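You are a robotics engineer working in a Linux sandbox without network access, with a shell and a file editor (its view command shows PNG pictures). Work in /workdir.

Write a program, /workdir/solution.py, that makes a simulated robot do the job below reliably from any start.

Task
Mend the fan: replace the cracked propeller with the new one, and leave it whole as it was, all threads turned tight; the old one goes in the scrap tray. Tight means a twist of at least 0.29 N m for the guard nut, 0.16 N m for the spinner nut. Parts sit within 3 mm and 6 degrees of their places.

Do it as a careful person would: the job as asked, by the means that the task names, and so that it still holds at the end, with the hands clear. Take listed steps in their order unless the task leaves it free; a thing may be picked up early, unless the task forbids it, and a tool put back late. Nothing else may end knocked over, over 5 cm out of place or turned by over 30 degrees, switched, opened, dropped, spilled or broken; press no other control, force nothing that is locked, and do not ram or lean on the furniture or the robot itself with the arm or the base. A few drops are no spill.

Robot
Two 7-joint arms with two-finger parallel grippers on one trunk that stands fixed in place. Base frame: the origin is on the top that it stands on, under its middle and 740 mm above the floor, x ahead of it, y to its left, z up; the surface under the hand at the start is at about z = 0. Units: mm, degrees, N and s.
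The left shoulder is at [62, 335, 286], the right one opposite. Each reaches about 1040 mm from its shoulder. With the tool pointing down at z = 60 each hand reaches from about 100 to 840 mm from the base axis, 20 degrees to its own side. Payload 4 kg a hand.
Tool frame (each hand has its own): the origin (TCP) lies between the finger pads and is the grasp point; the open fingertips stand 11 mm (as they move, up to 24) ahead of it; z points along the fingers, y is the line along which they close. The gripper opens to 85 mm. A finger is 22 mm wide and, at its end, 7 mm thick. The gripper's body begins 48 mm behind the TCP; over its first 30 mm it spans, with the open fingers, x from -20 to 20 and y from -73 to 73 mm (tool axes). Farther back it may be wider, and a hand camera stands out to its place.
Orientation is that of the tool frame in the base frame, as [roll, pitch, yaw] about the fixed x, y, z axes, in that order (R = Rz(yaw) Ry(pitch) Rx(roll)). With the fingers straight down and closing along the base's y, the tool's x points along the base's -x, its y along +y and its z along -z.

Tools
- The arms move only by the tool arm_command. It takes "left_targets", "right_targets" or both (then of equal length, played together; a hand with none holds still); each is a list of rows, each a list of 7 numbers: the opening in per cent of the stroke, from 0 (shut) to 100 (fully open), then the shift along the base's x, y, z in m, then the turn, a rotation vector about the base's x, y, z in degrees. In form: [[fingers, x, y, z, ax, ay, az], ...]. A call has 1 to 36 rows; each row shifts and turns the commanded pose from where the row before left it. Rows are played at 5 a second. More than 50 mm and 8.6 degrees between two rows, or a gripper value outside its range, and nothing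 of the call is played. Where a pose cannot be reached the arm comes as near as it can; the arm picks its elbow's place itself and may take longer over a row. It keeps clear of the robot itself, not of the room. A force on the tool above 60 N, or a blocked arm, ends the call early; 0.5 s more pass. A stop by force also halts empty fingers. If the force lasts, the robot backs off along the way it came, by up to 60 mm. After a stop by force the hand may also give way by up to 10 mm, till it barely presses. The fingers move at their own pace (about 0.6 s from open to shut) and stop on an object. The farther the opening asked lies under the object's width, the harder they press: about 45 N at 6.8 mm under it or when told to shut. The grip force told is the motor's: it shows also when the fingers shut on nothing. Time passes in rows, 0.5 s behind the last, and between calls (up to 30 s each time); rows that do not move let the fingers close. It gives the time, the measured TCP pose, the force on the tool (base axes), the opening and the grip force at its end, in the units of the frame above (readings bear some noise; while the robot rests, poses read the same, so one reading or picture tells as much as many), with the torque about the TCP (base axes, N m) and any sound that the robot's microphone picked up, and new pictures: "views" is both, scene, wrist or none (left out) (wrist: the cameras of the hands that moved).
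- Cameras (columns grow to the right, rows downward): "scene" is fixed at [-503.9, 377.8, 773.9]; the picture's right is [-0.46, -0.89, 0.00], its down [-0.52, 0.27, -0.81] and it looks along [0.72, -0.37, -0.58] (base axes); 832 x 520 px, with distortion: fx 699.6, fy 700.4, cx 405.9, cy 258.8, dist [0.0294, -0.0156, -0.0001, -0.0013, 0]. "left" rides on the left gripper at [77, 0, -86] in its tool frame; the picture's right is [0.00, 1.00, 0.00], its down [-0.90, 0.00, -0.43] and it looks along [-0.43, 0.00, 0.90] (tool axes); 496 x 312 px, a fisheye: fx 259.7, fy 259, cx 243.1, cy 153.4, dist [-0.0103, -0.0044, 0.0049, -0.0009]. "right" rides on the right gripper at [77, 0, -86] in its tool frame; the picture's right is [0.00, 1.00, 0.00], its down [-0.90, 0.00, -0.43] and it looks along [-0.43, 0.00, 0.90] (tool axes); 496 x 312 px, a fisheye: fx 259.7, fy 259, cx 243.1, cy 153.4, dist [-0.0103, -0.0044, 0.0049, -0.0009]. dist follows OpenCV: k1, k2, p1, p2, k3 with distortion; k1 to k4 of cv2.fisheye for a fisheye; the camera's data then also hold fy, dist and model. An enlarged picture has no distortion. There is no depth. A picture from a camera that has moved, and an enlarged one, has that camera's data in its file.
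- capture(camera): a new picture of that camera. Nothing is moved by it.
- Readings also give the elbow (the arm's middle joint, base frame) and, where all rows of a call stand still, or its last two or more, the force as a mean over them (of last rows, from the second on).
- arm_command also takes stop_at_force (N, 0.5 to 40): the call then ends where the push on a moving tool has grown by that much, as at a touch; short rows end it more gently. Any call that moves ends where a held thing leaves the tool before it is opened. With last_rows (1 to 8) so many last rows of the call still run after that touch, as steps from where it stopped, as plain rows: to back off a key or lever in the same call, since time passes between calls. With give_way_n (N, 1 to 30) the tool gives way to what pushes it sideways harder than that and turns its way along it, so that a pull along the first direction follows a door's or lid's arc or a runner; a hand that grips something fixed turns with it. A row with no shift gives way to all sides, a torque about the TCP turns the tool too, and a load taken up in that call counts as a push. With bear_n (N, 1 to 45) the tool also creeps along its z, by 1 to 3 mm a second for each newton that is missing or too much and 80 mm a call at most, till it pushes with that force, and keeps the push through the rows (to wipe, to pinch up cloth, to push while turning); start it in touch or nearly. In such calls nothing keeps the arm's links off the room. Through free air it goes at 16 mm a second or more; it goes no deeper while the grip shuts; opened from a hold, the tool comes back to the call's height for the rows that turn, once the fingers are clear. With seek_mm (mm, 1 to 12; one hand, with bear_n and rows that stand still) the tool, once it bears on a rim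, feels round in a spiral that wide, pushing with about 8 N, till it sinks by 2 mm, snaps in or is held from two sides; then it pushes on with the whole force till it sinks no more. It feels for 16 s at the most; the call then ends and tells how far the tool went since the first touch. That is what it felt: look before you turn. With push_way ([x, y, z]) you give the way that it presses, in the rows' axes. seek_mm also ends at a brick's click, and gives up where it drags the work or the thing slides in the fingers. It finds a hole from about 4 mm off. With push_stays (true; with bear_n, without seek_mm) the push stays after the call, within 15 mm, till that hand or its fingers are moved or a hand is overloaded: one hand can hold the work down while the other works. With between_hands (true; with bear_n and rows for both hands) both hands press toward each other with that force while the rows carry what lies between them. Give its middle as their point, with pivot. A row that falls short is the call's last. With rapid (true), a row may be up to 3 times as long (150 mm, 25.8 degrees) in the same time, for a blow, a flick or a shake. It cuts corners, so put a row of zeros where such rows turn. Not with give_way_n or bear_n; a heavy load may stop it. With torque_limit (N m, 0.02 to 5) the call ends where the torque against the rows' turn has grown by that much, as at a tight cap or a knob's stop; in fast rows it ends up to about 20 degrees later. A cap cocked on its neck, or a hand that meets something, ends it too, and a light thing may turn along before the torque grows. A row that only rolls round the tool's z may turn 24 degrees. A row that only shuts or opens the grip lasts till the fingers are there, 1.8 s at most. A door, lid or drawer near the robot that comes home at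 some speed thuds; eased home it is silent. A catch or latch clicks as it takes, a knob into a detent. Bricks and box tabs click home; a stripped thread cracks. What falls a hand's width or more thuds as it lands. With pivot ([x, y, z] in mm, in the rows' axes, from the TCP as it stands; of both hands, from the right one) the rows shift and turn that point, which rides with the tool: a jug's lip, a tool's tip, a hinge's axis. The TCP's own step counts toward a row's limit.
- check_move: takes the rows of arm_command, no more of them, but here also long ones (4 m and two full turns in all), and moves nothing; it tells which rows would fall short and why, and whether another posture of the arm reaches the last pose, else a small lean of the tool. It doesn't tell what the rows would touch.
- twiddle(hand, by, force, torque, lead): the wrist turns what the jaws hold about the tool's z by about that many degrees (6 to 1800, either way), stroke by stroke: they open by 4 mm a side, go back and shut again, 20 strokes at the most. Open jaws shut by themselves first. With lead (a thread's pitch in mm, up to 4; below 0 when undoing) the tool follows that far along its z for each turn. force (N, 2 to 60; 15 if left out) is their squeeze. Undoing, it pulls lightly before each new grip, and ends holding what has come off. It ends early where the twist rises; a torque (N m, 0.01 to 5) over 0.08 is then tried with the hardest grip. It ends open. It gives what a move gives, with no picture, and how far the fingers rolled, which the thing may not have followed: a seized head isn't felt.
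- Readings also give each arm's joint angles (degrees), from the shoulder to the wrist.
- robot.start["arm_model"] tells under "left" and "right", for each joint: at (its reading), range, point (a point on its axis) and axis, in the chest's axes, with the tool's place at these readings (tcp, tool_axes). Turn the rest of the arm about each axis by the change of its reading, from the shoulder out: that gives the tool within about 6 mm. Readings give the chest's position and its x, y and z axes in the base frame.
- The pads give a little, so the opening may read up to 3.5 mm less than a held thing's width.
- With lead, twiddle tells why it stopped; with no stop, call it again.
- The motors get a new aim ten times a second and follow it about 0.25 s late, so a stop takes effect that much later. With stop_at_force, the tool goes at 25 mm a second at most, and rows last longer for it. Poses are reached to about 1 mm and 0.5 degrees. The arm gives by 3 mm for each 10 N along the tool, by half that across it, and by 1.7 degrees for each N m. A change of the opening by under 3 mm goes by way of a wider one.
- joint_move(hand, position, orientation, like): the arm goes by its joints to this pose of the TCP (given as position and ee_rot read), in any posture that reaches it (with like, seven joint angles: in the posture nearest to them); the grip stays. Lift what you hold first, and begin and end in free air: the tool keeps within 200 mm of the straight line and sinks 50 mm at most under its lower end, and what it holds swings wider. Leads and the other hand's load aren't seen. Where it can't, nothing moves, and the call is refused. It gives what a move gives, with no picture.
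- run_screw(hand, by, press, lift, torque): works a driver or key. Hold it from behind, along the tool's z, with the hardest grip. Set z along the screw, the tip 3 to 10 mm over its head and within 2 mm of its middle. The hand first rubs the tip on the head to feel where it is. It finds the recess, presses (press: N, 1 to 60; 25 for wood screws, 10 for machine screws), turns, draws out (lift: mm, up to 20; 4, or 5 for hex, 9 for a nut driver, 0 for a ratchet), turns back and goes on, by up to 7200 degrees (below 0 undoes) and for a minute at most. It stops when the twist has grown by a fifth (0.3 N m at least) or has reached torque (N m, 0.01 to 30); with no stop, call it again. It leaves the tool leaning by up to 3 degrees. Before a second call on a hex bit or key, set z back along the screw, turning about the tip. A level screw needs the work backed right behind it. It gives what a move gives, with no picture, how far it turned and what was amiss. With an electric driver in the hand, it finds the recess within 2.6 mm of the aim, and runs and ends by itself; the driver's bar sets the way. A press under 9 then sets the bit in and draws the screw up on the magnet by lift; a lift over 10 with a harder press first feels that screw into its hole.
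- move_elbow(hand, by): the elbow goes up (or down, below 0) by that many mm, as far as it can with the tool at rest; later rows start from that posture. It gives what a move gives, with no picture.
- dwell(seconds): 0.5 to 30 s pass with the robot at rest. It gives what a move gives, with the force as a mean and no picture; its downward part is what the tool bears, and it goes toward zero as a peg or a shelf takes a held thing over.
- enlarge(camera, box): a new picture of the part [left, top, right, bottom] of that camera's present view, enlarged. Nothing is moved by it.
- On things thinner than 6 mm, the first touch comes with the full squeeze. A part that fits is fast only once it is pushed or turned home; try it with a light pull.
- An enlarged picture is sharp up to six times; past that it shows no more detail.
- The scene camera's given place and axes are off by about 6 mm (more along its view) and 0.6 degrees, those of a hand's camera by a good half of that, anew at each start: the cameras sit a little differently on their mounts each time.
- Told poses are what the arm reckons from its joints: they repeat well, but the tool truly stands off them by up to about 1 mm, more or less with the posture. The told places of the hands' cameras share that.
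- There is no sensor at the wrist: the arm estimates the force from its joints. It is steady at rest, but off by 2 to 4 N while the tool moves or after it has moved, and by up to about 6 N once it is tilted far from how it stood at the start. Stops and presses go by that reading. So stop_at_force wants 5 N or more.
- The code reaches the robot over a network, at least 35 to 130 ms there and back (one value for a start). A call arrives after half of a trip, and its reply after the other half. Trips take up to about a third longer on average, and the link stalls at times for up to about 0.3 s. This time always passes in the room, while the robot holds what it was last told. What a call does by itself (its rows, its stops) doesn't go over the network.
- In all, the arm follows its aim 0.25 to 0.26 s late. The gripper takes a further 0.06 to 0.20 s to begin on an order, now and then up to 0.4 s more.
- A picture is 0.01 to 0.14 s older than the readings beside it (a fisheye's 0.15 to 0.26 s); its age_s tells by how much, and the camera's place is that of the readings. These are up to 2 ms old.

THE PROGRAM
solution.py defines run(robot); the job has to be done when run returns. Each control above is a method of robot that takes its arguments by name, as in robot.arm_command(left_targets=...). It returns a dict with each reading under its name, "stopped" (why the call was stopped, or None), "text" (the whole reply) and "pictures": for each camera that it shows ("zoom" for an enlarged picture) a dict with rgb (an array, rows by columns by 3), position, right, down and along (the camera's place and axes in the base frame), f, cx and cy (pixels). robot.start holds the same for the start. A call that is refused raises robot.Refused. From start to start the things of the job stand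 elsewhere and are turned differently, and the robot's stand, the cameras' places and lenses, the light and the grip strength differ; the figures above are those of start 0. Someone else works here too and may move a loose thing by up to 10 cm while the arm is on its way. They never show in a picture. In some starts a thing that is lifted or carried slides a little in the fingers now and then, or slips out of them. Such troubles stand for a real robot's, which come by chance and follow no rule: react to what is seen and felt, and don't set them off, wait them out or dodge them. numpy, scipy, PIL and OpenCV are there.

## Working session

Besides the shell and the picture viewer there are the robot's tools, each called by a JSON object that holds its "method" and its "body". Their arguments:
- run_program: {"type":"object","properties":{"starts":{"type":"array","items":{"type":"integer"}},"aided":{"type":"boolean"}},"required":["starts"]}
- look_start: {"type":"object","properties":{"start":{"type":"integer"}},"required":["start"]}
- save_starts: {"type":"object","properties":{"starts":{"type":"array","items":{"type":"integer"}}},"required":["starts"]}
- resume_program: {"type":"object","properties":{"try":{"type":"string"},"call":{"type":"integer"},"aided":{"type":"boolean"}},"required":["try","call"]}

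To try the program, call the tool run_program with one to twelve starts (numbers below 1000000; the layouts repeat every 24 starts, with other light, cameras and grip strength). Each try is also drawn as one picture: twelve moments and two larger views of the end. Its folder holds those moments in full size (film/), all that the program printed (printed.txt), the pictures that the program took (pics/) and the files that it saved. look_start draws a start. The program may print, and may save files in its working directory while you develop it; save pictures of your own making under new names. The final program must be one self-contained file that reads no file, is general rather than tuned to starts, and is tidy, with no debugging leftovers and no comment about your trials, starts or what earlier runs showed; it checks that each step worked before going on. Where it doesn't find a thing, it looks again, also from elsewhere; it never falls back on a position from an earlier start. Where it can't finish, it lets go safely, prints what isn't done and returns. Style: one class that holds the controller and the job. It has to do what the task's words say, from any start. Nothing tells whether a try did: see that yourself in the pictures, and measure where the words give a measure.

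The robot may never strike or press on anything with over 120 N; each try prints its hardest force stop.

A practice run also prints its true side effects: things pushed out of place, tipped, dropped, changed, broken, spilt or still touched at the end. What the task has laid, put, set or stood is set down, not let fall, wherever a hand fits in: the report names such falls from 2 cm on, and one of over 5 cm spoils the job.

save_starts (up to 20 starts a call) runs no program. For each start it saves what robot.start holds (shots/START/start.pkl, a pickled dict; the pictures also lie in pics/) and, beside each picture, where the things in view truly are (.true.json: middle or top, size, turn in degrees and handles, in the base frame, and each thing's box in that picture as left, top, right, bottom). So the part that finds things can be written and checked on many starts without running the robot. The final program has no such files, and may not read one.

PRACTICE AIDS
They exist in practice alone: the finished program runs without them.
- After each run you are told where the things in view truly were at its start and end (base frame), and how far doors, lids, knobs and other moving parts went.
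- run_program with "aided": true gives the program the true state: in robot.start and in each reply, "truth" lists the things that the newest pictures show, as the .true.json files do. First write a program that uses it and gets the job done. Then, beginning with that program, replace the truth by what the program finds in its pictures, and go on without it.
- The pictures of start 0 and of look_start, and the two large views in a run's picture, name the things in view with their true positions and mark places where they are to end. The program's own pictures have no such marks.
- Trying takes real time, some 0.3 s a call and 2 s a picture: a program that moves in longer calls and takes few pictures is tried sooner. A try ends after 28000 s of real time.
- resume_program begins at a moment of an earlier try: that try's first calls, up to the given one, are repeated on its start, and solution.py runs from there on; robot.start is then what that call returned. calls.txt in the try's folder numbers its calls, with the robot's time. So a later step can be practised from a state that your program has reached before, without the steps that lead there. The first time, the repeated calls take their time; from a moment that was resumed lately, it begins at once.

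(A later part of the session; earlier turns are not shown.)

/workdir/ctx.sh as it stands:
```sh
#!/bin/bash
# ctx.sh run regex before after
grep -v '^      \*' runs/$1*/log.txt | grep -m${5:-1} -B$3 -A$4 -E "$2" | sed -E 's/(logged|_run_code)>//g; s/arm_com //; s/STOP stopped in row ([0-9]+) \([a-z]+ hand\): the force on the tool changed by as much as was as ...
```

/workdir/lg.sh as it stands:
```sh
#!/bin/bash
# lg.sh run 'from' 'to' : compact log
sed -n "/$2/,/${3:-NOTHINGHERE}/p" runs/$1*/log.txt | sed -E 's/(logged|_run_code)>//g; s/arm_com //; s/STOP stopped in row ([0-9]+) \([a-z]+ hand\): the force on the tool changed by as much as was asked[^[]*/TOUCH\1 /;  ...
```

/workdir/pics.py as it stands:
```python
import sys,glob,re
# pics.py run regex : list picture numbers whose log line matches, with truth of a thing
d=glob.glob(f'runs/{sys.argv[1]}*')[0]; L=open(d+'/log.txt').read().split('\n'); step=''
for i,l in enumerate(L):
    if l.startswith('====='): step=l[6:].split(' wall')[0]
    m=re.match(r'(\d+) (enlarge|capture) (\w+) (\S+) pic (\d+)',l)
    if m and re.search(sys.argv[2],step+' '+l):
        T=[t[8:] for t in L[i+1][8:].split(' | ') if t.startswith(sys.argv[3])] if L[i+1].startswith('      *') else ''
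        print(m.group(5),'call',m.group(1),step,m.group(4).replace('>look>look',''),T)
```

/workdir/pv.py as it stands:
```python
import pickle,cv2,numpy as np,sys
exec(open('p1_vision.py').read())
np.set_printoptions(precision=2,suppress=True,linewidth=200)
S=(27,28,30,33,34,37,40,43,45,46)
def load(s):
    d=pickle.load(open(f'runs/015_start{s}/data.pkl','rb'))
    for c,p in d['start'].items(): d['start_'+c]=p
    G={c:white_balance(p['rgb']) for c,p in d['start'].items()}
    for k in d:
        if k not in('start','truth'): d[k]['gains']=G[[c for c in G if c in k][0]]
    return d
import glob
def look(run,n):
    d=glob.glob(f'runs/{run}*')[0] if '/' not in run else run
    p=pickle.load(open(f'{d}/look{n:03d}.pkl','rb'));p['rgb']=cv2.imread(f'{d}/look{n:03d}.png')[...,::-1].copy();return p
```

{"method": "run_program", "body": {"starts": [1,6,16,21,4,7,10,13], "aided": true}}

```text
start 1: the program ran to its end; ended at 1081 s after 585 calls; force stops 0; side effects: none; picture: runs/027_start1/film.png
truly, at the start (base frame, mm): lower wire guard middle [160.0, 50.0, 90.0], turned -90.0 degrees; new propeller middle [109.0, -158.0, 13.0], turned -149.0 degrees; domed wire guard middle [160.0, 50.0, 137.0], turned -90.0 degrees; guard nut middle [160.0, 50.0, 79.0], turned -90.0 degrees; spinner nut middle [160.0, 50.0, 135.0], turned -90.0 degrees; rim pin middle [232.0, -22.0, 111.0], turned -90.0 degrees; rim pin middle [232.0, 122.0, 111.0], turned -90.0 degrees; rim pin middle [88.0, 122.0, 111.0], turned -90.0 degrees; rim pin middle [88.0, -22.0, 111.0], turned -90.0 degrees; cracked propeller middle [157.0, 45.0, 107.0], turned -90.0 degrees; scrap top [356.0, -193.0, 4.0], turned -80.0 degrees; leaflet middle [413.0, 228.0, 133.0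], turned -80.0 degrees; scrap tray middle [356.0, -193.0, 15.0], turned -80.0 degrees
truly, at the end (base frame, mm): lower wire guard middle [160.0, 50.0, 90.0], turned -90.0 degrees; new propeller middle [109.0, -158.0, 13.0], turned -149.0 degrees; domed wire guard middle [53.0, 649.0, 33.0], turned 16.0 degrees; guard nut middle [160.0, 50.0, 79.0], turned -90.0 degrees; spinner nut middle [160.0, 50.0, 135.0], turned -90.0 degrees; rim pin middle [214.0, 216.0, 14.0], turned -136.0 degrees; rim pin middle [230.0, 245.0, 14.0], turned -47.0 degrees; rim pin middle [535.0, -115.0, 14.0], turned 55.0 degrees; rim pin middle [321.0, -390.0, 14.0], turned -148.0 degrees; cracked propeller middle [157.0, 45.0, 107.0], turned -90.0 degrees; scrap top [356.0, -193.0, 4.0], turned -80.0 degrees; leaflet middle [415.0, 229.0, 133.0], turned -81.0 degrees; scrap tray middle [356.0, -193.0, 15.0], turned -80.0 degrees
take the dome off: the dome slipped from the fingers
recover the dome: the dome is not in sight
recover the dome: the dome is not in sight
recover the dome: the dome is not in sight
recover the dome: the dome is not in sight
recover the dome: the dome is not in sight
recover the dome: the dome is not in sight
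recover the dome: the dome is not in sight
recover the dome: the dome is not in sight
Not done: recover the dome and what follows. Not on the fan: new propeller, dome, pin 1, pin 2, pin 3, pin 4.
calls 585 pics 211 t 1080.7 dev drops 1

start 6: the program ran to its end; ended at 668 s after 350 calls; force stops 0; side effects: fa pin2 on the floor; picture: runs/027_start6/film.png
truly, at the start (base frame, mm): lower wire guard middle [160.0, -150.0, 90.0], turned -90.0 degrees; new propeller middle [51.0, -520.0, 13.0], turned 23.0 degrees; domed wire guard middle [160.0, -150.0, 137.0], turned -90.0 degrees; guard nut middle [160.0, -150.0, 79.0], turned -90.0 degrees; spinner nut middle [160.0, -150.0, 135.0], turned -90.0 degrees; rim pin middle [232.0, -222.0, 111.0], turned -90.0 degrees; rim pin middle [232.0, -78.0, 111.0], turned -90.0 degrees; rim pin middle [88.0, -78.0, 111.0], turned -90.0 degrees; rim pin middle [88.0, -222.0, 111.0], turned -90.0 degrees; cracked propeller middle [157.0, -155.0, 107.0], turned -90.0 degrees; scrap top [345.0, -422.0, 4.0], turned -63.0 degrees; leaflet middle [428.0, -18.0, 133.0], turned -102.0 degrees; scrap tray middle [345.0, -422.0, 15.0], turned -63.0 degrees
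truly, at the end (base frame, mm): lower wire guard middle [160.0, -150.0, 90.0], turned -90.0 degrees; new propeller middle [51.0, -520.0, 13.0], turned 23.0 degrees; domed wire guard middle [276.0, 1.0, 83.0], turned -97.0 degrees; guard nut middle [160.0, -150.0, 79.0], turned -90.0 degrees; spinner nut middle [160.0, -150.0, 135.0], turned -90.0 degrees; rim pin middle [174.0, 84.0, 14.0], turned 160.0 degrees; rim pin middle [235.0, 88.0, 14.0], turned -54.0 degrees; rim pin middle [390.0, 106.0, -726.0], turned -19.0 degrees; rim pin middle [73.0, 84.0, 6.0], turned -116.0 degrees; cracked propeller middle [157.0, -155.0, 107.0], turned -91.0 degrees; scrap top [345.0, -422.0, 4.0], turned -63.0 degrees; scrap tray middle [345.0, -422.0, 15.0], turned -63.0 degrees
take the dome off: the dome slipped from the fingers
recover the dome: the right arm did not get through
recover the dome: the fingers did not shut on the dome
recover the dome: the right arm did not get through
put the dome on: the dome slipped from the fingers
put the dome on: the dome slipped from the fingers
recover the dome: the fingers did not shut on the dome
recover the dome: the fingers did not shut on the dome
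recover the dome: the fingers did not shut on the dome
recover the dome: the fingers did not shut on the dome
recover the dome: the fingers did not shut on the dome
Not done: recover the dome and what follows. Not on the fan: new propeller, dome, pin 1, pin 2, pin 3, pin 4.
calls 350 pics 64 t 668.5 dev drops 3

start 16: the program ran to its end; ended at 1203 s after 582 calls; force stops 0; side effects: none; picture: runs/027_start16/film.png
truly, at the start (base frame, mm): lower wire guard middle [160.0, 150.0, 90.0], turned -90.0 degrees; new propeller middle [-9.0, -162.0, 13.0], turned -137.0 degrees; domed wire guard middle [160.0, 150.0, 137.0], turned -90.0 degrees; guard nut middle [160.0, 150.0, 79.0], turned -90.0 degrees; spinner nut middle [160.0, 150.0, 135.0], turned -90.0 degrees; rim pin middle [232.0, 78.0, 111.0], turned -90.0 degrees; rim pin middle [232.0, 222.0, 111.0], turned -90.0 degrees; rim pin middle [88.0, 222.0, 111.0], turned -90.0 degrees; rim pin middle [88.0, 78.0, 111.0], turned -90.0 degrees; cracked propeller middle [157.0, 145.0, 107.0], turned -90.0 degrees; scrap top [217.0, -98.0, 4.0], turned -95.0 degrees; leaflet middle [454.0, 375.0, 133.0], turned -103.0 degrees; scrap tray middle [217.0, -98.0, 15.0], turned -95.0 degrees
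truly, at the end (base frame, mm): lower wire guard middle [160.0, 150.0, 90.0], turned -90.0 degrees; new propeller middle [-9.0, -162.0, 13.0], turned -137.0 degrees; domed wire guard middle [295.0, 120.0, 34.0], turned -77.0 degrees; guard nut middle [160.0, 150.0, 79.0], turned -90.0 degrees; spinner nut middle [160.0, 150.0, 135.0], turned -90.0 degrees; rim pin middle [416.0, -39.0, 14.0], turned 174.0 degrees; rim pin middle [462.0, 17.0, 14.0], turned -109.0 degrees; rim pin middle [397.0, 30.0, 14.0], turned -73.0 degrees; rim pin middle [387.0, 73.0, 14.0], turned -6.0 degrees; cracked propeller middle [157.0, 145.0, 107.0], turned -90.0 degrees; scrap top [217.0, -98.0, 4.0], turned -95.0 degrees; leaflet middle [455.0, 376.0, 133.0], turned -103.0 degrees
take the dome off: the dome slipped from the fingers
recover the dome: the dome is not in sight
recover the dome: the dome is not in sight
recover the dome: the dome is not in sight
recover the dome: the dome is not in sight
recover the dome: the dome is not in sight
recover the dome: the dome is not in sight
recover the dome: the dome is not in sight
recover the dome: the dome is not in sight
Not done: recover the dome and what follows. Not on the fan: new propeller, dome, pin 1, pin 2, pin 3, pin 4.
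calls 582 pics 218 t 1203.2 dev drops 1

start 21: the program ran to its end; ended at 531 s after 335 calls; force stops 0; side effects: none; picture: runs/027_start21/film.png
truly, at the start (base frame, mm): lower wire guard middle [190.0, -100.0, 90.0], turned 90.0 degrees; new propeller middle [367.0, -159.0, 13.0], turned -75.0 degrees; domed wire guard middle [190.0, -100.0, 137.0], turned 90.0 degrees; guard nut middle [190.0, -100.0, 79.0], turned 90.0 degrees; spinner nut middle [190.0, -100.0, 135.0], turned 90.0 degrees; rim pin middle [118.0, -28.0, 111.0], turned 90.0 degrees; rim pin middle [118.0, -172.0, 111.0], turned 90.0 degrees; rim pin middle [262.0, -172.0, 111.0], turned 90.0 degrees; rim pin middle [262.0, -28.0, 111.0], turned 90.0 degrees; cracked propeller middle [193.0, -95.0, 107.0], turned 90.0 degrees; scrap top [197.0, 125.0, 4.0], turned 67.0 degrees; scrap tray middle [197.0, 125.0, 15.0], turned 67.0 degrees
truly, at the end (base frame, mm): lower wire guard middle [190.0, -100.0, 90.0], turned 90.0 degrees; new propeller middle [380.0, -146.0, 13.0], turned -75.0 degrees; domed wire guard middle [247.0, -618.0, 33.0], turned -11.0 degrees; guard nut middle [190.0, -100.0, 79.0], turned 90.0 degrees; spinner nut middle [190.0, -100.0, 135.0], turned 90.0 degrees; rim pin middle [208.0, -189.0, 6.0], turned -48.0 degrees; rim pin middle [220.0, -217.0, 14.0], turned 43.0 degrees; rim pin middle [228.0, -168.0, 14.0], turned 132.0 degrees; rim pin middle [370.0, -46.0, 14.0], turned 130.0 degrees; cracked propeller middle [193.0, -95.0, 107.0], turned 90.0 degrees; scrap top [197.0, 125.0, 4.0], turned 67.0 degrees
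take the dome off: the dome slipped from the fingers
recover the dome: the right arm did not get through
recover the dome: the fingers did not shut on the dome
put the dome on: the dome slipped from the fingers
put the dome on: the dome slipped from the fingers
put the dome on: the dome slipped from the fingers
put the dome on: the dome slipped from the fingers
recover the dome: the dome slipped from the fingers
The fan is mended.
calls 335 pics 62 t 531.3 dev drops 5

start 4: the program ran to its end; ended at 868 s after 397 calls; force stops 0; side effects: fa spinner is still touched; picture: runs/027_start4/film.png
truly, at the start (base frame, mm): lower wire guard middle [160.0, 50.0, 90.0], turned -90.0 degrees; new propeller middle [50.0, -190.0, 13.0], turned 102.0 degrees; domed wire guard middle [160.0, 50.0, 137.0], turned -90.0 degrees; guard nut middle [160.0, 50.0, 79.0], turned -90.0 degrees; spinner nut middle [160.0, 50.0, 135.0], turned -90.0 degrees; rim pin middle [232.0, -22.0, 111.0], turned -90.0 degrees; rim pin middle [232.0, 122.0, 111.0], turned -90.0 degrees; rim pin middle [88.0, 122.0, 111.0], turned -90.0 degrees; rim pin middle [88.0, -22.0, 111.0], turned -90.0 degrees; cracked propeller middle [157.0, 45.0, 107.0], turned -90.0 degrees; scrap top [287.0, -172.0, 4.0], turned -61.0 degrees; leaflet middle [492.0, 298.0, 133.0], turned -92.0 degrees; scrap tray middle [287.0, -172.0, 15.0], turned -61.0 degrees
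truly, at the end (base frame, mm): lower wire guard middle [160.0, 50.0, 90.0], turned -90.0 degrees; new propeller middle [50.0, -190.0, 13.0], turned 102.0 degrees; thrust washer middle [439.0, -30.0, 3.0], turned 146.0 degrees; domed wire guard middle [246.0, 520.0, 33.0], turned 26.0 degrees; guard nut middle [160.0, 50.0, 79.0], turned -90.0 degrees; spinner nut middle [342.0, -331.0, 422.0], turned 67.0 degrees; rim pin middle [336.0, 25.0, 14.0], turned 112.0 degrees; rim pin middle [281.0, 256.0, 14.0], turned -66.0 degrees; rim pin middle [286.0, 185.0, 14.0], turned -144.0 degrees; rim pin middle [225.0, 220.0, 14.0], turned -62.0 degrees; cracked propeller middle [280.0, -175.0, 17.0], turned -126.0 degrees; scrap top [287.0, -172.0, 4.0], turned -61.0 degrees; leaflet middle [492.0, 298.0, 133.0], turned -92.0 degrees
take the spinner nut off: the spinner nut slipped from the fingers
put the spinner nut on: the spinner nut slipped from the fingers
recover the spinner nut: the spinner nut is not in sight
recover the spinner nut: the right arm did not get through
set the spinner nut down: the right arm did not get through
set the spinner nut down: the right arm did not get through
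set the spinner nut down: the right arm did not get through
set the spinner nut down: the right arm did not get through
set the spinner nut down: the right arm did not get through
set the spinner nut down: the right arm did not get through
set the spinner nut down: the right arm did not get through
set the spinner nut down: the right arm did not get through
let go: the right arm did not get through
Not done: set the spinner nut down and what follows. Not on the fan: new propeller, washer, spinner nut, dome, pin 1, pin 2, pin 3, pin 4.
calls 397 pics 63 t 867.6 dev drops 2

start 7: the program ran to its end; ended at 1252 s after 486 calls; force stops 0; side effects: none; picture: runs/027_start7/film.png
truly, at the start (base frame, mm): lower wire guard middle [160.0, -150.0, 90.0], turned -90.0 degrees; new propeller middle [45.0, -524.0, 13.0], turned 136.0 degrees; thrust washer middle [160.0, -150.0, 123.0], turned -90.0 degrees; domed wire guard middle [160.0, -150.0, 137.0], turned -90.0 degrees; guard nut middle [160.0, -150.0, 79.0], turned -90.0 degrees; spinner nut middle [160.0, -150.0, 135.0], turned -90.0 degrees; rim pin middle [232.0, -222.0, 111.0], turned -90.0 degrees; rim pin middle [232.0, -78.0, 111.0], turned -90.0 degrees; rim pin middle [88.0, -78.0, 111.0], turned -90.0 degrees; rim pin middle [88.0, -222.0, 111.0], turned -90.0 degrees; cracked propeller middle [157.0, -155.0, 107.0], turned -90.0 degrees; scrap top [261.0, -354.0, 4.0], turned -93.0 degrees; leaflet middle [472.0, 61.0, 133.0], turned -78.0 degrees; scrap tray middle [261.0, -354.0, 15.0], turned -93.0 degrees
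truly, at the end (base frame, mm): lower wire guard middle [160.0, -150.0, 90.0], turned -90.0 degrees; new propeller middle [160.0, -156.0, 107.0], turned -69.0 degrees; thrust washer middle [160.0, -150.0, 123.0], turned -89.0 degrees; domed wire guard middle [160.0, -150.0, 137.0], turned -90.0 degrees; guard nut middle [160.0, -150.0, 79.0], turned -108.0 degrees; spinner nut middle [160.0, -150.0, 135.0], turned 169.0 degrees; rim pin middle [232.0, -222.0, 111.0], turned -91.0 degrees; rim pin middle [232.0, -78.0, 111.0], turned -90.0 degrees; rim pin middle [88.0, -78.0, 111.0], turned -90.0 degrees; rim pin middle [88.0, -222.0, 111.0], turned -90.0 degrees; cracked propeller middle [257.0, -355.0, 17.0], turned -158.0 degrees; scrap top [261.0, -354.0, 4.0], turned -93.0 degrees; scrap tray middle [261.0, -354.0, 15.0], turned -93.0 degrees
take the spinner nut off: the spinner nut slipped from the fingers
put the spinner nut on: the spinner nut slipped from the fingers
recover the spinner nut: the spinner nut is not in sight
put the dome on: the dome does not go into its place
The fan is mended.
calls 486 pics 71 t 1251.6 dev drops 2

start 10: the program ran to its end; ended at 1721 s after 818 calls; force stops 0; side effects: none; picture: runs/027_start10/film.png
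truly, at the start (base frame, mm): lower wire guard middle [160.0, 150.0, 90.0], turned -90.0 degrees; new propeller middle [54.0, -158.0, 13.0], turned 100.0 degrees; domed wire guard middle [160.0, 150.0, 137.0], turned -90.0 degrees; guard nut middle [160.0, 150.0, 79.0], turned -90.0 degrees; spinner nut middle [160.0, 150.0, 135.0], turned -90.0 degrees; rim pin middle [232.0, 78.0, 111.0], turned -90.0 degrees; rim pin middle [232.0, 222.0, 111.0], turned -90.0 degrees; rim pin middle [88.0, 222.0, 111.0], turned -90.0 degrees; rim pin middle [88.0, 78.0, 111.0], turned -90.0 degrees; cracked propeller middle [157.0, 145.0, 107.0], turned -90.0 degrees; scrap top [281.0, -162.0, 4.0], turned -78.0 degrees; leaflet middle [417.0, 476.0, 133.0], turned -81.0 degrees
truly, at the end (base frame, mm): lower wire guard middle [160.0, 150.0, 90.0], turned -90.0 degrees; new propeller middle [54.0, -158.0, 13.0], turned 100.0 degrees; thrust washer middle [427.0, 146.0, 3.0], turned -147.0 degrees; domed wire guard middle [126.0, 591.0, 33.0], turned 47.0 degrees; guard nut middle [160.0, 150.0, 79.0], turned -90.0 degrees; spinner nut middle [489.0, -42.0, 14.0], turned -42.0 degrees; rim pin middle [392.0, 87.0, 14.0], turned -173.0 degrees; rim pin middle [265.0, 278.0, 14.0], turned -49.0 degrees; rim pin middle [412.0, 147.0, 8.0], turned -67.0 degrees; rim pin middle [332.0, 50.0, 14.0], turned -126.0 degrees; cracked propeller middle [275.0, -164.0, 17.0], turned -131.0 degrees; scrap top [281.0, -162.0, 4.0], turned -78.0 degrees; scrap tray middle [281.0, -162.0, 15.0], turned -78.0 degrees; torch middle [530.0, -350.0, 22.0], turned -65.0 degrees
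put the spinner nut on: the spinner nut slipped from the fingers
put the spinner nut on: the spinner nut slipped from the fingers
recover the spinner nut: the right arm did not get through
recover the spinner nut: the right arm did not get through
recover the spinner nut: the right arm did not get through
recover the spinner nut: the right arm did not get through
recover the spinner nut: the spinner nut is not in sight
recover the spinner nut: the right arm did not get through
recover the spinner nut: the spinner nut is not in sight
recover the spinner nut: the spinner nut is not in sight
clear the hands: the left arm did not get through
Not done: recover the spinner nut and what follows. Not on the fan: new propeller, washer, spinner nut, dome, pin 1, pin 2, pin 3, pin 4.
calls 818 pics 138 t 1720.7 dev drops 2

start 13: the program ran to its end; ended at 2200 s after 1022 calls; force stops 0; side effects: fa spinner is still touched; picture: runs/027_start13/film.png
truly, at the start (base frame, mm): lower wire guard middle [160.0, -150.0, 90.0], turned -90.0 degrees; new propeller middle [-12.0, -175.0, 13.0], turned -122.0 degrees; domed wire guard middle [160.0, -150.0, 137.0], turned -90.0 degrees; guard nut middle [160.0, -150.0, 79.0], turned -90.0 degrees; spinner nut middle [160.0, -150.0, 135.0], turned -90.0 degrees; rim pin middle [232.0, -222.0, 111.0], turned -90.0 degrees; rim pin middle [232.0, -78.0, 111.0], turned -90.0 degrees; rim pin middle [88.0, -78.0, 111.0], turned -90.0 degrees; rim pin middle [88.0, -222.0, 111.0], turned -90.0 degrees; cracked propeller middle [157.0, -155.0, 107.0], turned -90.0 degrees; scrap top [238.0, -338.0, 4.0], turned -82.0 degrees; leaflet middle [455.0, 185.0, 133.0], turned -101.0 degrees
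truly, at the end (base frame, mm): lower wire guard middle [160.0, -150.0, 90.0], turned -90.0 degrees; new propeller middle [156.0, -146.0, 107.0], turned 160.0 degrees; thrust washer middle [160.0, -150.0, 123.0], turned -85.0 degrees; domed wire guard middle [486.0, -190.0, 33.0], turned -103.0 degrees; guard nut middle [160.0, -150.0, 79.0], turned -99.0 degrees; spinner nut middle [340.0, 330.0, 417.0], turned -70.0 degrees; rim pin middle [346.0, -155.0, 14.0], turned -44.0 degrees; rim pin middle [236.0, 91.0, 14.0], turned -83.0 degrees; rim pin middle [220.0, 26.0, 14.0], turned 13.0 degrees; rim pin middle [150.0, 35.0, 14.0], turned -87.0 degrees; cracked propeller middle [233.0, -338.0, 17.0], turned -148.0 degrees; scrap top [238.0, -338.0, 4.0], turned -82.0 degrees; leaflet middle [455.0, 185.0, 133.0], turned -101.0 degrees; scrap tray middle [238.0, -338.0, 15.0], turned -82.0 degrees
take the spinner nut off: the spinner nut slipped from the fingers
put the spinner nut on: the spinner nut slipped from the fingers
recover the spinner nut: the spinner nut is not in sight
recover the spinner nut: the fingers did not shut on the spinner nut
recover the spinner nut: the spinner nut slipped from the fingers
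recover the spinner nut: the spinner nut slipped from the fingers
recover the spinner nut: the spinner nut slipped from the fingers
put the spinner nut on: the spinner nut is no longer between the fingers
recover the spinner nut: there is no place for the spinner nut
set the spinner nut down: there is no place for the spinner nut
set the spinner nut down: there is no place for the spinner nut
set the spinner nut down: there is no place for the spinner nut
set the spinner nut down: there is no place for the spinner nut
set the spinner nut down: there is no place for the spinner nut
set the spinner nut down: there is no place for the spinner nut
set the spinner nut down: there is no place for the spinner nut
set the spinner nut down: there is no place for the spinner nut
let go: there is no place for the spinner nut
Not done: set the spinner nut down and what follows. Not on the fan: spinner nut, dome, pin 1, pin 2, pin 3, pin 4.
calls 1022 pics 151 t 2200.1 dev drops 2
```

```bash
cd /workdir; for s in 1 16; do ./sm.sh 027_start$s/ 100 200| grep -v "   put " | sed 's/ q \[.*//' | cut -c1-150 | head -6; done; for s in 6 21; do echo "### $s"; ./sm.sh 027_start$s/ 100 | sed 's/ q \[.*//' | cut -c1-190; done; python3 pics.py 027_start1/ "recover the dome" domed | head -3; python3 pics.py 027_start16 "recover the dome" domed | head -3
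```

```text
### 6
### 21
20 call 114 recover the dome locate>locate ['[295, 120, 34] -77 t174']
21 call 116 recover the dome locate>locate ['[295, 120, 34] -77 t174']
22 call 118 recover the dome locate>locate ['[295, 120, 34] -77 t174']Traceback (most recent call last):
  File "<stdin>", line 2, in <module>
NotADirectoryError: [Errno 20] Not a directory: 'runs/027_start1/look170.png/log.txt'
Traceback (most recent call last):
  File "<stdin>", line 2, in <module>
NotADirectoryError: [Errno 20] Not a directory: 'runs/027_start16/look217.png/log.txt'
Traceback (most recent call last):
  File "<stdin>", line 2, in <module>
NotADirectoryError: [Errno 20] Not a directory: 'runs/027_start6/look030.pkl/log.txt'
Traceback (most recent call last):
  File "<stdin>", line 2, in <module>
NotADirectoryError: [Errno 20] Not a directory: 'runs/027_start21/look030.pkl/log.txt'
Traceback (most recent call last):
  File "/workdir/pics.py", line 3, in <module>
    d=glob.glob(f'runs/{sys.argv[1]}*')[0]; L=open(d+'/log.txt').read().split('\n'); step=''
                                              ~~~~^^^^^^^^^^^^^^
NotADirectoryError: [Errno 20] Not a directory: 'runs/027_start1/look170.png/log.txt'
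```

```bash
cd /workdir && sed -i "s|glob.glob(f'runs/{sys.argv\[1\]}\*')\[0\]|sorted(glob.glob(f'runs/{sys.argv[1]}*'))[0]|" sm.sh pics.py && sed -i "s|d=glob.glob(f'runs/{run}\*')\[0\]|d=sorted(glob.glob(f'runs/{run}*'))[0]|" pv.py && sed -i 's|runs/$1\*/log.txt|$(ls -d runs/$1* \| head -1)/log.txt|' ctx.sh lg.sh; for s in 1 16; do ./sm.sh 027_start$s 95 200| grep -v "   put " | sed 's/ q \[.*//' | cut -c1-150 | head -6; done; for s in 6 21; do echo "### $s"; ./sm.sh 027_start$s 100 | sed 's/ q \[.*//' | cut -c1-170; done; python3 pics.py 027_start1 "recover the dome" domed | grep -v "\[\]" | head -3
```

```text
== take the dome off call 98
##### dev drop of dome row 14
!!!!! the dome slipped from the fingers
== recover the dome call 111
    152 l locate>locate>look_out>fly  p [-33.9, -78.6, 248.5] r [179.8, -5.9, -130.8] w 85.3
   located dome None | true ['[53, 649, 33] 16 t180']
== take the dome off call 100
##### dev drop of dome row 0
!!!!! the dome slipped from the fingers
== recover the dome call 112
   located dome None | true ['[295, 120, 34] -77 t174']
!!!!! the dome is not in sight
### 6
##### dev drop of dome row 3
!!!!! the dome slipped from the fingers
== recover the dome call 112
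   located dome ('left', ([200.53,   4.68, 105.28])) | true ['[198, -13, 86] -93 t43']
    129 r fetch>grip  p [202.0, 7.5, 109.3] r [-180.0, -0.3, 75.1] w 0.0
!!!!! the right arm did not get through
== recover the dome call 131
   located dome ('left', ([195.65, -21.33, 111.05])) | true ['[190, -40, 89] -96 t47']
    147 r fetch>grip  p [195.1, -18.1, 132.3] r [-180.0, -0.2, 100.6] w 0.0
    148 r fetch>grip  p [194.2, -18.5, 130.6] r [180.0, 0.2, 100.6] w 77.5
!!!!! the fingers did not shut on the dome
== recover the dome call 150
   located dome ('right', ([216.7 , -45.28, 107.91])) | true ['[208, -60, 91] -108 t50']
    166 r fetch>grip  p [222.7, -37.1, 127.9] r [-180.0, 17.3, 61.4] w 41.6
    170 r fetch>put_down>put_down>fly  p [239.0, 204.8, 439.4] r [-179.7, -1.2, 71.4] w 41.6
!!!!! the right arm did not get through
== set the dome down call 170
   put dome [240.63 225.41] bias None astray {'dome'}
== recover the dome call 177
   located dome ('right', ([236.88, 215.31,  60.39])) | true ['[236, 215, 33] -99 t0']
== put the dome on call 184
##### dev drop of dome row 2
!!!!! the dome slipped from the fingers
== recover the dome call 198
   located dome ('left', ([210.76, 107.84,  59.64])) | true ['[210, 105, 33] -96 t0']
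== put the dome on call 205
##### dev drop of dome row 4
!!!!! the dome slipped from the fingers
== recover the dome call 221
   located dome ('right', ([252.12, -37.87, 113.1 ])) | true ['[243, -47, 92] -95 t38']
    267 r fetch>grip  p [254.3, -36.1, 151.0] r [179.6, -0.2, 146.7] w 0.0
    268 r fetch>grip  p [254.3, -36.1, 151.2] r [179.6, -0.2, 146.7] w 78.4
!!!!! the fingers did not shut on the dome
== recover the dome call 270
   located dome ('left', ([257.02, -24.89, 111.06])) | true ['[247, -38, 90] -99 t37']
    287 r fetch>grip  p [247.4, -14.7, 145.8] r [179.5, 18.2, 131.9] w 0.0
    288 r fetch>grip  p [247.3, -14.7, 145.9] r [179.5, 18.1, 131.9] w 77.3
!!!!! the fingers did not shut on the dome
== recover the dome call 290
   located dome ('left', ([248.24,  -1.19, 100.52])) | true ['[241, -16, 83] -119 t39']
    307 r fetch>grip  p [240.4, 9.2, 137.9] r [179.9, 18.4, 134.9] w 0.0
    308 r fetch>grip  p [240.2, 9.1, 138.0] r [180.0, 18.5, 134.9] w 78.0
!!!!! the fingers did not shut on the dome
== recover the dome call 310
   located dome ('right', ([260.92,  -1.68, 100.91])) | true ['[253, -12, 81] -115 t38']
    325 r fetch>grip  p [256.0, 10.8, 139.9] r [179.7, 18.3, 132.9] w 0.0
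    326 r fetch>grip  p [256.0, 10.8, 139.9] r [179.7, 18.4, 132.9] w 78.0
!!!!! the fingers did not shut on the dome
== recover the dome call 328
   located dome ('left', ([273.29,   8.64, 103.54])) | true ['[267, -6, 82] -105 t38']
    345 r fetch>grip  p [263.3, 17.4, 140.9] r [179.5, 18.5, 144.8] w 0.0
    346 r fetch>grip  p [263.1, 17.2, 141.1] r [179.5, 18.6, 144.8] w 78.0
!!!!! the fingers did not shut on the dome
== clear the hands call 348
== clear the hands call 348
### 21
   put pin 1 [ 340.46 -245.2 ] bias [-0.49 -1.12 -0.  ] astray set()
== take the dome off call 101
##### dev drop of dome row 5
!!!!! the dome slipped from the fingers
== recover the dome call 114
   located dome ('right', ([ 299.16, -245.68,  103.28])) | true ['[290, -232, 81] 40 t37']
    126 r fetch>grip  p [303.3, -246.3, 117.1] r [179.7, -0.1, 127.3] w 41.6
!!!!! the right arm did not get through
== recover the dome call 128
   located dome ('right', ([ 275.77, -213.15,  105.16])) | true ['[266, -198, 87] 40 t44']
    144 r fetch>grip  p [277.9, -211.5, 129.5] r [-179.7, 0.3, -26.5] w 0.0
    145 r fetch>grip  p [277.7, -212.0, 129.3] r [-179.8, 0.4, -26.5] w 78.4
!!!!! the fingers did not shut on the dome
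== recover the dome call 147
   located dome ('right', ([ 245.11, -208.98,  108.01])) | true ['[238, -191, 91] 32 t50']
    164 r fetch>grip  p [250.0, -208.8, 127.8] r [-179.0, -0.3, -57.7] w 48.0
   put dome [ 209.74 -551.03] bias None astray {'dome'}
== recover the dome call 174
   located dome ('right', ([ 169.38, -491.47,   61.11])) | true ['[170, -491, 33] 33 t0']
== put the dome on call 181
##### dev drop of dome row 6
!!!!! the dome slipped from the fingers
== recover the dome call 193
   located dome ('right', ([ 276.05, -333.06,   27.94])) | true ['[285, -318, 33] 61 t0']
== put the dome on call 204
##### dev drop of dome row 5
!!!!! the dome slipped from the fingers
== recover the dome call 216
   located dome ('right', ([ 300.05, -147.76,  109.02])) | true ['[282, -139, 96] 73 t46']
    233 r fetch>grip  p [305.6, -149.7, 118.8] r [-180.0, 17.9, -21.5] w 48.0
   put dome [ 211.35 -550.07] bias None astray {'dome'}
== recover the dome call 243
   located dome ('right', ([ 155.27, -474.02,   58.62])) | true ['[155, -473, 33] 44 t0']
== put the dome on call 250
##### dev drop of dome row 0
!!!!! the dome slipped from the fingers
== recover the dome call 265
   located dome ('right', ([ 171.74, -466.05,   57.85])) | true ['[174, -465, 33] 48 t0']
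== put the dome on call 272
##### dev drop of dome row 0
!!!!! the dome slipped from the fingers
== recover the dome call 284
   located dome ('right', ([ 174.21, -464.73,   61.24])) | true ['[175, -464, 33] 49 t0']
    298 r fetch>grip  p [171.4, -467.6, 73.4] r [179.9, 19.7, -117.8] w 53.2
    299 r logged>recover>fetch>move  p [167.4, -475.2, 91.0] r [-179.8, 19.3, -117.8] w 0.0
!!!!! the dome slipped from the fingers
== recover the dome call 300
   located dome ('right', ([ 173.53, -462.93,   61.9 ])) | true ['[173, -461, 33] 49 t0']
    316 r fetch>grip  p [177.2, -459.8, 76.6] r [179.9, 19.5, -2.4] w 41.6
   put dome [ 254.49 -630.69] bias None astray {'dome'}
== recover the dome call 325
   located dome ('right', ([ 245.14, -618.56,   53.9 ])) | true ['[247, -618, 33] -11 t0']
== clear the hands call 332
== clear the hands call 332
20 call 113 recover the dome locate>locate ['[53, 649, 33] 16 t180']
21 call 115 recover the dome locate>locate ['[53, 649, 33] 16 t180']
22 call 117 recover the dome locate>locate ['[53, 649, 33] 16 t180']
```

```bash
cd /workdir && for s in 4 10; do echo "### $s"; ./sm.sh 027_start$s 125 | grep -v "   put [wond]" | awk '!(/set the spinner/ && c++>0)' | cut -c1-200 | head -48; done
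```

```text
### 4
##### dev drop of spinner nut row 15
!!!!! the spinner nut slipped from the fingers
== recover the spinner nut call 131
   located spinner nut ('left', ([267.32,  24.76,   5.07])) | true ['[267, 25, 9] 135 t0']
== put the spinner nut on call 139
##### dev drop of spinner nut row 6
!!!!! the spinner nut slipped from the fingers
== recover the spinner nut call 153
   located spinner nut None | true ['[182, 17, 84] -177 t168']
!!!!! the spinner nut is not in sight
== take the washer off call 211
== take the old propeller off call 228
== recover the spinner nut call 247
   located spinner nut ('left', ([180.74,  19.12,  90.84])) | true ['[182, 17, 84] -177 t168']
    267 l fetch>grip  p [180.4, 18.7, 100.5] r [179.8, -0.3, -54.0] w 29.5 q [59, 23, -12, 124, 8, 33, -23]  
   put spinner nut [ 510.6 -115.5] bias None astray {'spinner nut'}
== recover the spinner nut call 278
   located spinner nut ('right', ([ 510.1 , -117.12,    9.94])) | true ['[182, 17, 84] -177 t168']
    296 r fetch>grip  p [501.3, -109.6, 25.1] r [179.9, 40.3, 145.3] w 28.4 q [57, 50, 9, 110, 66, 37, 35]  
   put spinner nut [ 340.36 -419.77] bias None astray {'spinner nut'}
== recover the spinner nut call 306
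   located spinner nut ('right', ([ 340.14, -414.19,   17.92])) | true ['[341, -417, 14] 3 t87']
    320 r fetch>grip  p [340.2, -414.4, 23.6] r [180.0, 0.0, -69.0] w 30.4 q [-163, -44, -126, 134, -67, 38, 21]  
   put spinner nut [ 295.19 -519.61] bias None astray {'spinner nut'}
== recover the spinner nut call 329
   located spinner nut ('right', ([ 295.13, -519.52,   14.06])) | true ['[297, -521, 14] 47 t87']
    344 r fetch>grip  p [296.0, -520.8, 23.6] r [180.0, 0.1, -24.9] w 30.4 q [-175, -59, -105, 132, -74, 59, 93]  
    350 r put_down>lower>advance>move {'stop_at_force': 12} p [400.3, -523.2, 35.8] r [-179.7, 0.5, 89.9] w 30.4 q [-175, -50, -123, 116, -57, 49, 175]  ['right : row 7 (row 7: joint 1, 7 at its end (
!!!!! the right arm did not get through
== set the spinner nut down call 350
    355 r put_down>lower>advance>move {'stop_at_force': 12} p [400.8, -523.2, 36.1] r [-179.9, -0.1, 90.3] w 30.4 q [-176, -49, -123, 115, -57, 49, 176]  ['right : row 7 (row 7: joint 1, 7 at its end 
!!!!! the right arm did not get through
    360 r put_down>lower>advance>move {'stop_at_force': 12} p [401.3, -523.2, 27.0] r [-179.3, 0.6, 89.8] w 30.4 q [-175, -51, -124, 115, -58, 48, 176]  ['right : row 9 (row 9: joint 1, 7 at its end (
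!!!!! the right arm did not get through
    365 r put_down>lower>advance>move {'stop_at_force': 12} p [402.2, -523.0, 32.2] r [-179.4, 0.2, 89.8] w 30.1 q [-175, -50, -123, 115, -58, 49, 175]  ['right : row 8 (row 8: joint 1, 7 at its end (
!!!!! the right arm did not get through
    370 r put_down>lower>advance>move {'stop_at_force': 12} p [401.5, -522.9, 35.8] r [-179.8, 0.5, 89.8] w 30.1 q [-175, -50, -122, 116, -58, 49, 176]  ['right : row 7 (row 7: joint 1, 7 at its end (
!!!!! the right arm did not get through
    375 r put_down>lower>advance>move {'stop_at_force': 12} p [400.5, -523.1, 36.1] r [-179.6, -0.2, 90.3] w 30.1 q [-175, -50, -122, 115, -57, 50, 176]  ['right : row 7 (row 7: joint 1, 7 at its end 
!!!!! the right arm did not get through
    380 r put_down>lower>advance>move {'stop_at_force': 12} p [401.2, -522.6, 31.9] r [-179.8, 0.5, 89.8] w 30.1 q [-175, -50, -124, 116, -58, 48, 176]  ['right : row 8 (row 8: joint 1, 7 at its end (
!!!!! the right arm did not get through
    385 r put_down>lower>advance>move {'stop_at_force': 12} p [401.2, -522.3, 31.9] r [-179.3, 0.3, 89.9] w 30.1 q [-175, -50, -123, 115, -57, 49, 175]  ['right : row 8 (row 8: joint 1, 7 at its end (
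!!!!! the right arm did not get through
    390 r put_down>lower>advance>move {'stop_at_force': 12} p [401.2, -522.8, 36.4] r [-179.9, 0.1, 90.3] w 30.1 q [-175, -49, -123, 116, -57, 49, 176]  ['right : row 7 (row 7: joint 1, 7 at its end (
!!!!! the right arm did not get through
== clear the hands call 390
== let go call 390
### 10
   put spinner nut [429.38 144.84] bias [ 0.3  -0.54 -0.  ] astray set()
== put the spinner nut on call 142
##### dev drop of spinner nut row 1
!!!!! the spinner nut slipped from the fingers
== recover the spinner nut call 154
   located spinner nut ('left', ([405.89, 148.08,   6.51])) | true ['[407, 148, 9] -42 t0']
== put the spinner nut on call 162
##### dev drop of spinner nut row 2
!!!!! the spinner nut slipped from the fingers
== recover the spinner nut call 175
   located spinner nut ('left', ([241.78, 175.4 ,  24.99])) | true ['[248, 179, 9] -48 t180']
    186 r logged>recover>fetch>fly  p [364.8, 144.1, 307.1] r [-179.7, -43.4, 169.6] w 57.1 q [34, 63, -42, 23, -5, 117, 107]  ['right : row 28 (row 28: joint 6 at its end (1 is at the shoulder); shor
!!!!! the right arm did not get through
== recover the spinner nut call 186
    187 r locate>look_out>rise>move  p [363.9, 143.6, 314.5] r [179.8, -43.8, 169.9] w 85.2 q [33, 64, -48, 23, 0, 118, 105]  ['right : row 1 (row 1: joint 6 at its end (1 is at the shoulder); short b
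   located spinner nut ('left', ([247.69, 179.4 ,  20.84])) | true ['[248, 179, 9] -48 t180']
    198 r logged>recover>fetch>fly  p [366.5, 144.4, 307.6] r [-179.9, -43.3, 169.7] w 57.1 q [31, 67, -66, 23, 15, 118, 101]  ['right : row 28 (row 28: joint 6 at its end (1 is at the shoulder); shor
!!!!! the right arm did not get through
== recover the spinner nut call 198
    199 r locate>look_out>rise>move  p [365.7, 143.5, 315.9] r [179.7, -43.3, 169.8] w 85.2 q [33, 64, -50, 22, 2, 118, 105]  ['right : row 1 (row 1: joint 6 at its end (1 is at the shoulder); short b
   located spinner nut ('left', ([247.07, 179.06,  19.39])) | true ['[248, 179, 9] -48 t180']
    211 r logged>recover>fetch>fly  p [367.1, 149.4, 307.5] r [178.9, -43.7, 170.5] w 57.1 q [34, 64, -40, 22, -6, 118, 108]  ['right : row 28 (row 28: joint 6 at its end (1 is at the shoulder); short
!!!!! the right arm did not get through
== recover the spinner nut call 211
    212 r locate>look_out>rise>move  p [366.0, 148.6, 314.5] r [178.7, -43.6, 170.4] w 85.2 q [33, 64, -51, 22, 2, 118, 105]  ['right : row 1 (row 1: joint 6 at its end (1 is at the shoulder); short b
   located spinner nut ('left', ([246.98, 179.27,  21.82])) | true ['[248, 179, 9] -48 t180']
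    223 r logged>recover>fetch>fly  p [364.8, 145.3, 308.3] r [179.5, -43.7, 170.2] w 57.1 q [31, 66, -62, 23, 12, 117, 102]  ['right : row 28 (row 28: joint 6 at its end (1 is at the shoulder); short
!!!!! the right arm did not get through
== recover the spinner nut call 223
    224 r locate>look_out>rise>move  p [364.6, 143.9, 315.6] r [179.4, -43.7, 170.2] w 85.2 q [32, 64, -51, 23, 2, 118, 105]  ['right : row 1 (row 1: joint 6 at its end (1 is at the shoulder); short b
   located spinner nut None | true ['[248, 179, 9] -48 t180']
!!!!! the spinner nut is not in sight
== take the washer off call 267
== take the old propeller off call 284
== recover the spinner nut call 303
   located spinner nut ('left', ([248.12, 180.43,  19.71])) | true ['[248, 179, 9] -48 t180']
    316 r logged>recover>fetch>fly  p [364.6, 147.1, 305.8] r [179.4, -43.5, 170.7] w 58.0 q [33, 64, -50, 23, 2, 117, 106]  ['right : row 28 (row 28: joint 6 at its end (1 is at the shoulder); short 
!!!!! the right arm did not get through
== recover the spinner nut call 316
   located spinner nut ('left', ([245.85, 178.52,  15.28])) | true ['[248, 179, 9] -48 t180']
    334 l fetch>grip  p [253.0, 177.0, 25.5] r [-179.9, 34.9, -6.9] w 29.6 q [0, 54, -37, 113, 18, 55, -42]  
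   put spinner nut [485.76  15.18] bias None astray {'spinner nut'}
== recover the spinner nut call 343
   located spinner nut ('left', ([486.47,  10.07,  20.28])) | true ['[489, 12, 9] -77 t180']
    356 l fetch>grip  p [487.0, 10.0, 24.0] r [180.0, -0.1, -52.1] w 28.7 q [15, 57, -40, 87, 43, 53, -17]  
   put spinner nut [505.41 -95.23] bias None astray {'spinner nut'}
== recover the spinner nut call 365
   located spinner nut ('right', ([505.3 , -96.95,  15.65])) | true ['[489, 12, 9] -77 t180']
```

```bash
cd /workdir && ./lg.sh 027_start4 '^296 ' '^322 ' | grep -v "enlarge\|held" | sed -E 's/ F \[[^]]*\]//' | cut -c1-170; ./sm.sh 027_start10 365 | grep -v "   put [wond]" | cut -c1-150 | head -40
```

```text
296 t=705.5 r close_on>grip  p [501.3,-109.6,25.1] r [179.9,40.3,145.3] w 28.4 q [57,50,9,110,66,37,35]  
   load spinner nut [ 1.39 -0.   21.79] foot [ 511.47 -117.82    7.58]
297 t=709.0 r recover>fetch>move  p [429.2,-61.5,126.0] r [179.9,40.2,145.3] w 28.4 q [62,37,1,108,52,54,45]  
298 t=711.0 r recover>fetch>move  p [429.1,-61.5,199.5] r [-180.0,-0.1,145.0] w 28.4 q [22,28,-20,93,10,61,100]  
299 t=719.1 r put_down>fly  p [344.1,-396.3,298.8] r [-179.7,-48.4,-86.9] w 28.4 q [-94,-56,-72,118,-10,60,-62]  
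300 t=720.1 r put_down>fly  p [341.2,-403.0,298.8] r [-179.3,-50.0,-93.6] w 28.4 q [-99,-58,-73,115,-11,63,-65]  
301 t=722.2 r fly>move  p [340.4,-402.9,51.9] r [-179.3,-49.9,-93.6] w 28.4 q [-108,-78,-106,127,-40,39,-72]  
302 t=723.2 r put_down>move  p [340.5,-402.7,52.1] r [-179.3,-50.0,-93.5] w 28.4 q [-108,-78,-106,127,-40,39,-72]  
303 t=725.4 r advance>move {'saf': 12} p [341.3,-402.3,26.2] r [-179.2,-50.0,-93.6] w 28.4 q [-109,-81,-110,126,-43,38,-73] TOUCH8 
304 t=726.5 r advance>move {'saf': 12} p [341.2,-402.2,26.2] r [-179.3,-50.0,-93.6] w 28.4 q [-109,-81,-110,126,-43,38,-73] TOUCH3 
305 t=727.8 r let_go>grip  p [341.2,-402.1,26.2] r [-179.3,-50.0,-93.6] w 57.2 q [-109,-81,-110,126,-43,38,-73]  
306 t=729.4 r let_go>move  p [343.0,-368.1,54.2] r [-179.2,-50.0,-93.6] w 57.2 q [-103,-80,-104,123,-38,47,-77]  
   put spinner nut [ 340.36 -419.77] bias None astray {'spinner nut'}
===== recover the spinner nut wall 8432 t 729.4 call 306
307 t=731.9 r rise>move  p [342.5,-367.7,323.2] r [-179.3,-50.0,-93.6] w 85.1 q [-95,-58,-72,109,-9,71,-68]  
308 t=734.7 r look_out>fly  p [340.5,-420.5,328.8] r [-179.9,-5.8,-62.4] w 85.1 q [-93,-11,-65,106,-7,74,-33]  
310 t=738.8 r look_out>fly  p [394.9,-324.7,328.7] r [180.0,-5.7,46.2] w 85.1 q [-70,31,-102,100,29,81,11]  
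   located spinner nut ('right',array([ 340.14,-414.19,  17.92]))
312 t=741.9 r look_out>fly  p [284.9,-398.2,319.3] r [179.8,-11.8,-16.3] w 85.1 q [-126,29,-138,119,26,74,-35]  
314 t=743.2 r rise>move  p [284.8,-398.1,322.8] r [179.8,-11.7,-16.3] w 85.1 q [-126,29,-138,119,26,74,-35]  
315 t=746.0 r look_out>fly  p [284.2,-172.3,329.3] r [179.8,-6.0,35.3] w 85.1 q [-85,13,-129,110,12,73,-12]  
317 t=750.8 r recover>fetch>fly  p [339.8,-414.8,89.1] r [179.9,0.2,-68.8] w 57.2 q [-154,-35,-114,131,-48,45,5]  
318 t=751.7 r settle>move  p [340.7,-413.9,90.1] r [179.9,0.1,-68.7] w 57.2 q [-154,-35,-114,131,-48,45,4]  
319 t=755.3 r advance>move {'saf': 6} p [340.2,-414.2,19.9] r [179.8,0.1,-68.7] w 57.2 q [-163,-44,-126,134,-68,37,22]  
320 t=757.2 r close_on>grip  p [340.2,-414.4,23.6] r [180.0,0.0,-69.0] w 30.4 q [-163,-44,-126,134,-67,38,21]  
   load spinner nut [-0.19 -0.   23.6 ] foot [ 340.2 -414.2    0. ]
321 t=759.4 r recover>fetch>move  p [340.2,-414.4,88.8] r [180.0,-0.1,-68.9] w 30.4 q [-153,-36,-113,131,-50,45,6]  
322 t=760.4 r recover>fetch>move  p [340.1,-414.6,88.6] r [180.0,-0.1,-68.9] w 30.4 q [-153,-36,-113,131,-50,45,6]  
   put spinner nut [505.41 -95.23] bias None astray {'spinner nut'}
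== recover the spinner nut call 365
   located spinner nut ('right', ([505.3 , -96.95,  15.65])) | true ['[489, 12, 9] -77 t180']
    383 r fetch>grip  p [507.3, -92.4, 25.0] r [179.8, 39.5, 87.7] w 29.6 q [39, 66, -10, 63, 34, 85, 29]  
   put spinner nut [510.53 110.39] bias [ 0.3  -0.54 -0.  ] astray {'spinner nut'}
== recover the spinner nut call 392
   located spinner nut ('left', ([502.76, 110.88,  17.61])) | true ['[506, 110, 14] 74 t90']
    407 r fetch>grip  p [503.7, 111.1, 23.3] r [179.9, 0.1, 139.1] w 30.4 q [34, 62, -25, 63, 26, 60, 79]  
   put spinner nut [400.23  14.94] bias [ 0.3  -0.54 -0.  ] astray {'spinner nut'}
== recover the spinner nut call 416
   located spinner nut ('left', ([396.16,  15.14,  17.29])) | true ['[398, 14, 14] -26 t87']
    433 r fetch>grip  p [397.5, 16.0, 23.4] r [180.0, -0.2, 46.4] w 30.4 q [43, 45, -5, 99, 6, 36, -4]  
   put spinner nut [ 365.23 -400.73] bias [ 0.3  -0.54 -0.  ] astray {'spinner nut'}
== recover the spinner nut call 442
   located spinner nut ('right', ([ 365.  , -401.55,   14.78])) | true ['[365, -401, 14] -100 t87']
    456 r fetch>grip  p [365.0, -402.6, 23.6] r [179.9, -0.2, -25.3] w 30.4 q [-6, 34, 10, 132, -20, 16, 8]  
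   put spinner nut [ 436.17 -445.71] bias [ 0.3  -0.54 -0.  ] astray {'spinner nut'}
== recover the spinner nut call 466
   located spinner nut ('right', ([ 434.12, -444.65,   21.96])) | true ['[437, -444, 14] 28 t87']
    479 r fetch>grip  p [433.5, -444.6, 25.1] r [180.0, 0.0, 100.5] w 30.4 q [-19, 38, -2, 117, 3, 25, 115]  
   put spinner nut [ 395.97 -329.48] bias [ 0.3  -0.54 -0.  ] astray {'spinner nut'}
== recover the spinner nut call 489
   located spinner nut ('right', ([ 393.8 , -330.35,   17.83])) | true ['[395, -329, 14] 176 t90']
    503 r fetch>grip  p [393.6, -330.6, 23.5] r [-179.9, 0.1, -117.4] w 30.4 q [11, 35, 15, 128, -27, 20, -90]  
   put spinner nut [ 495.6  -179.79] bias [ 0.3  -0.54 -0.  ] astray {'spinner nut'}
== recover the spinner nut call 513
   located spinner nut ('right', ([ 496.67, -183.89,   18.34])) | true ['[496, -184, 14] -4 t90']
    528 r fetch>grip  p [498.4, -180.1, 25.1] r [179.9, 39.8, 86.1] w 28.4 q [39, 60, 3, 79, 28, 72, 33]  
   put spinner nut [444.92 -49.05] bias [ 0.3  -0.54 -0.  ] astray {'spinner nut'}
== recover the spinner nut call 537
   located spinner nut ('right', ([439.77, -43.71,  14.54])) | true ['[440, -42, 9] -72 t180']
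    555 l fetch>grip  p [442.6, -37.9, 25.4] r [179.9, 39.9, 60.7] w 29.6 q [-1, 64, -40, 91, -6, 38, -77]  
   put spinner nut [445.34  70.05] bias None astray {'spinner nut'}
== recover the spinner nut call 564
    565 l locate>look_out>rise>move  p [441.3, 17.3, 298.4] r [179.9, -50.1, 86.0] w 85.2 q [71, 60, 51, 41, 3, 118, -114]  ['left : row 7 (row 7: joi
    566 l locate>look_out>rise>move  p [441.4, 17.8, 301.2] r [179.8, -49.9, 86.0] w 85.2 q [72, 60, 55, 41, 0, 118, -112]  ['left : row 1 (row 1: joi
    567 l fly>rest>rise>move  p [441.2, 17.7, 306.6] r [179.1, -49.6, 86.0] w 85.2 q [73, 60, 59, 42, -2, 117, -110]  ['left : row 1 (row 1: joint 6 a
    568 l locate>look_out>rise>move  p [441.2, 16.1, 311.5] r [178.5, -49.3, 85.9] w 85.2 q [73, 60, 59, 42, -2, 117, -110]  ['left : row 1 (row 1: jo
    569 l locate>look_out>rise>move  p [440.6, 16.2, 317.5] r [177.9, -49.0, 86.4] w 85.2 q [73, 59, 59, 41, -2, 118, -110]  ['left : row 1 (row 1: jo
   located spinner nut None | true ['[445, 88, 9] -36 t180']
```

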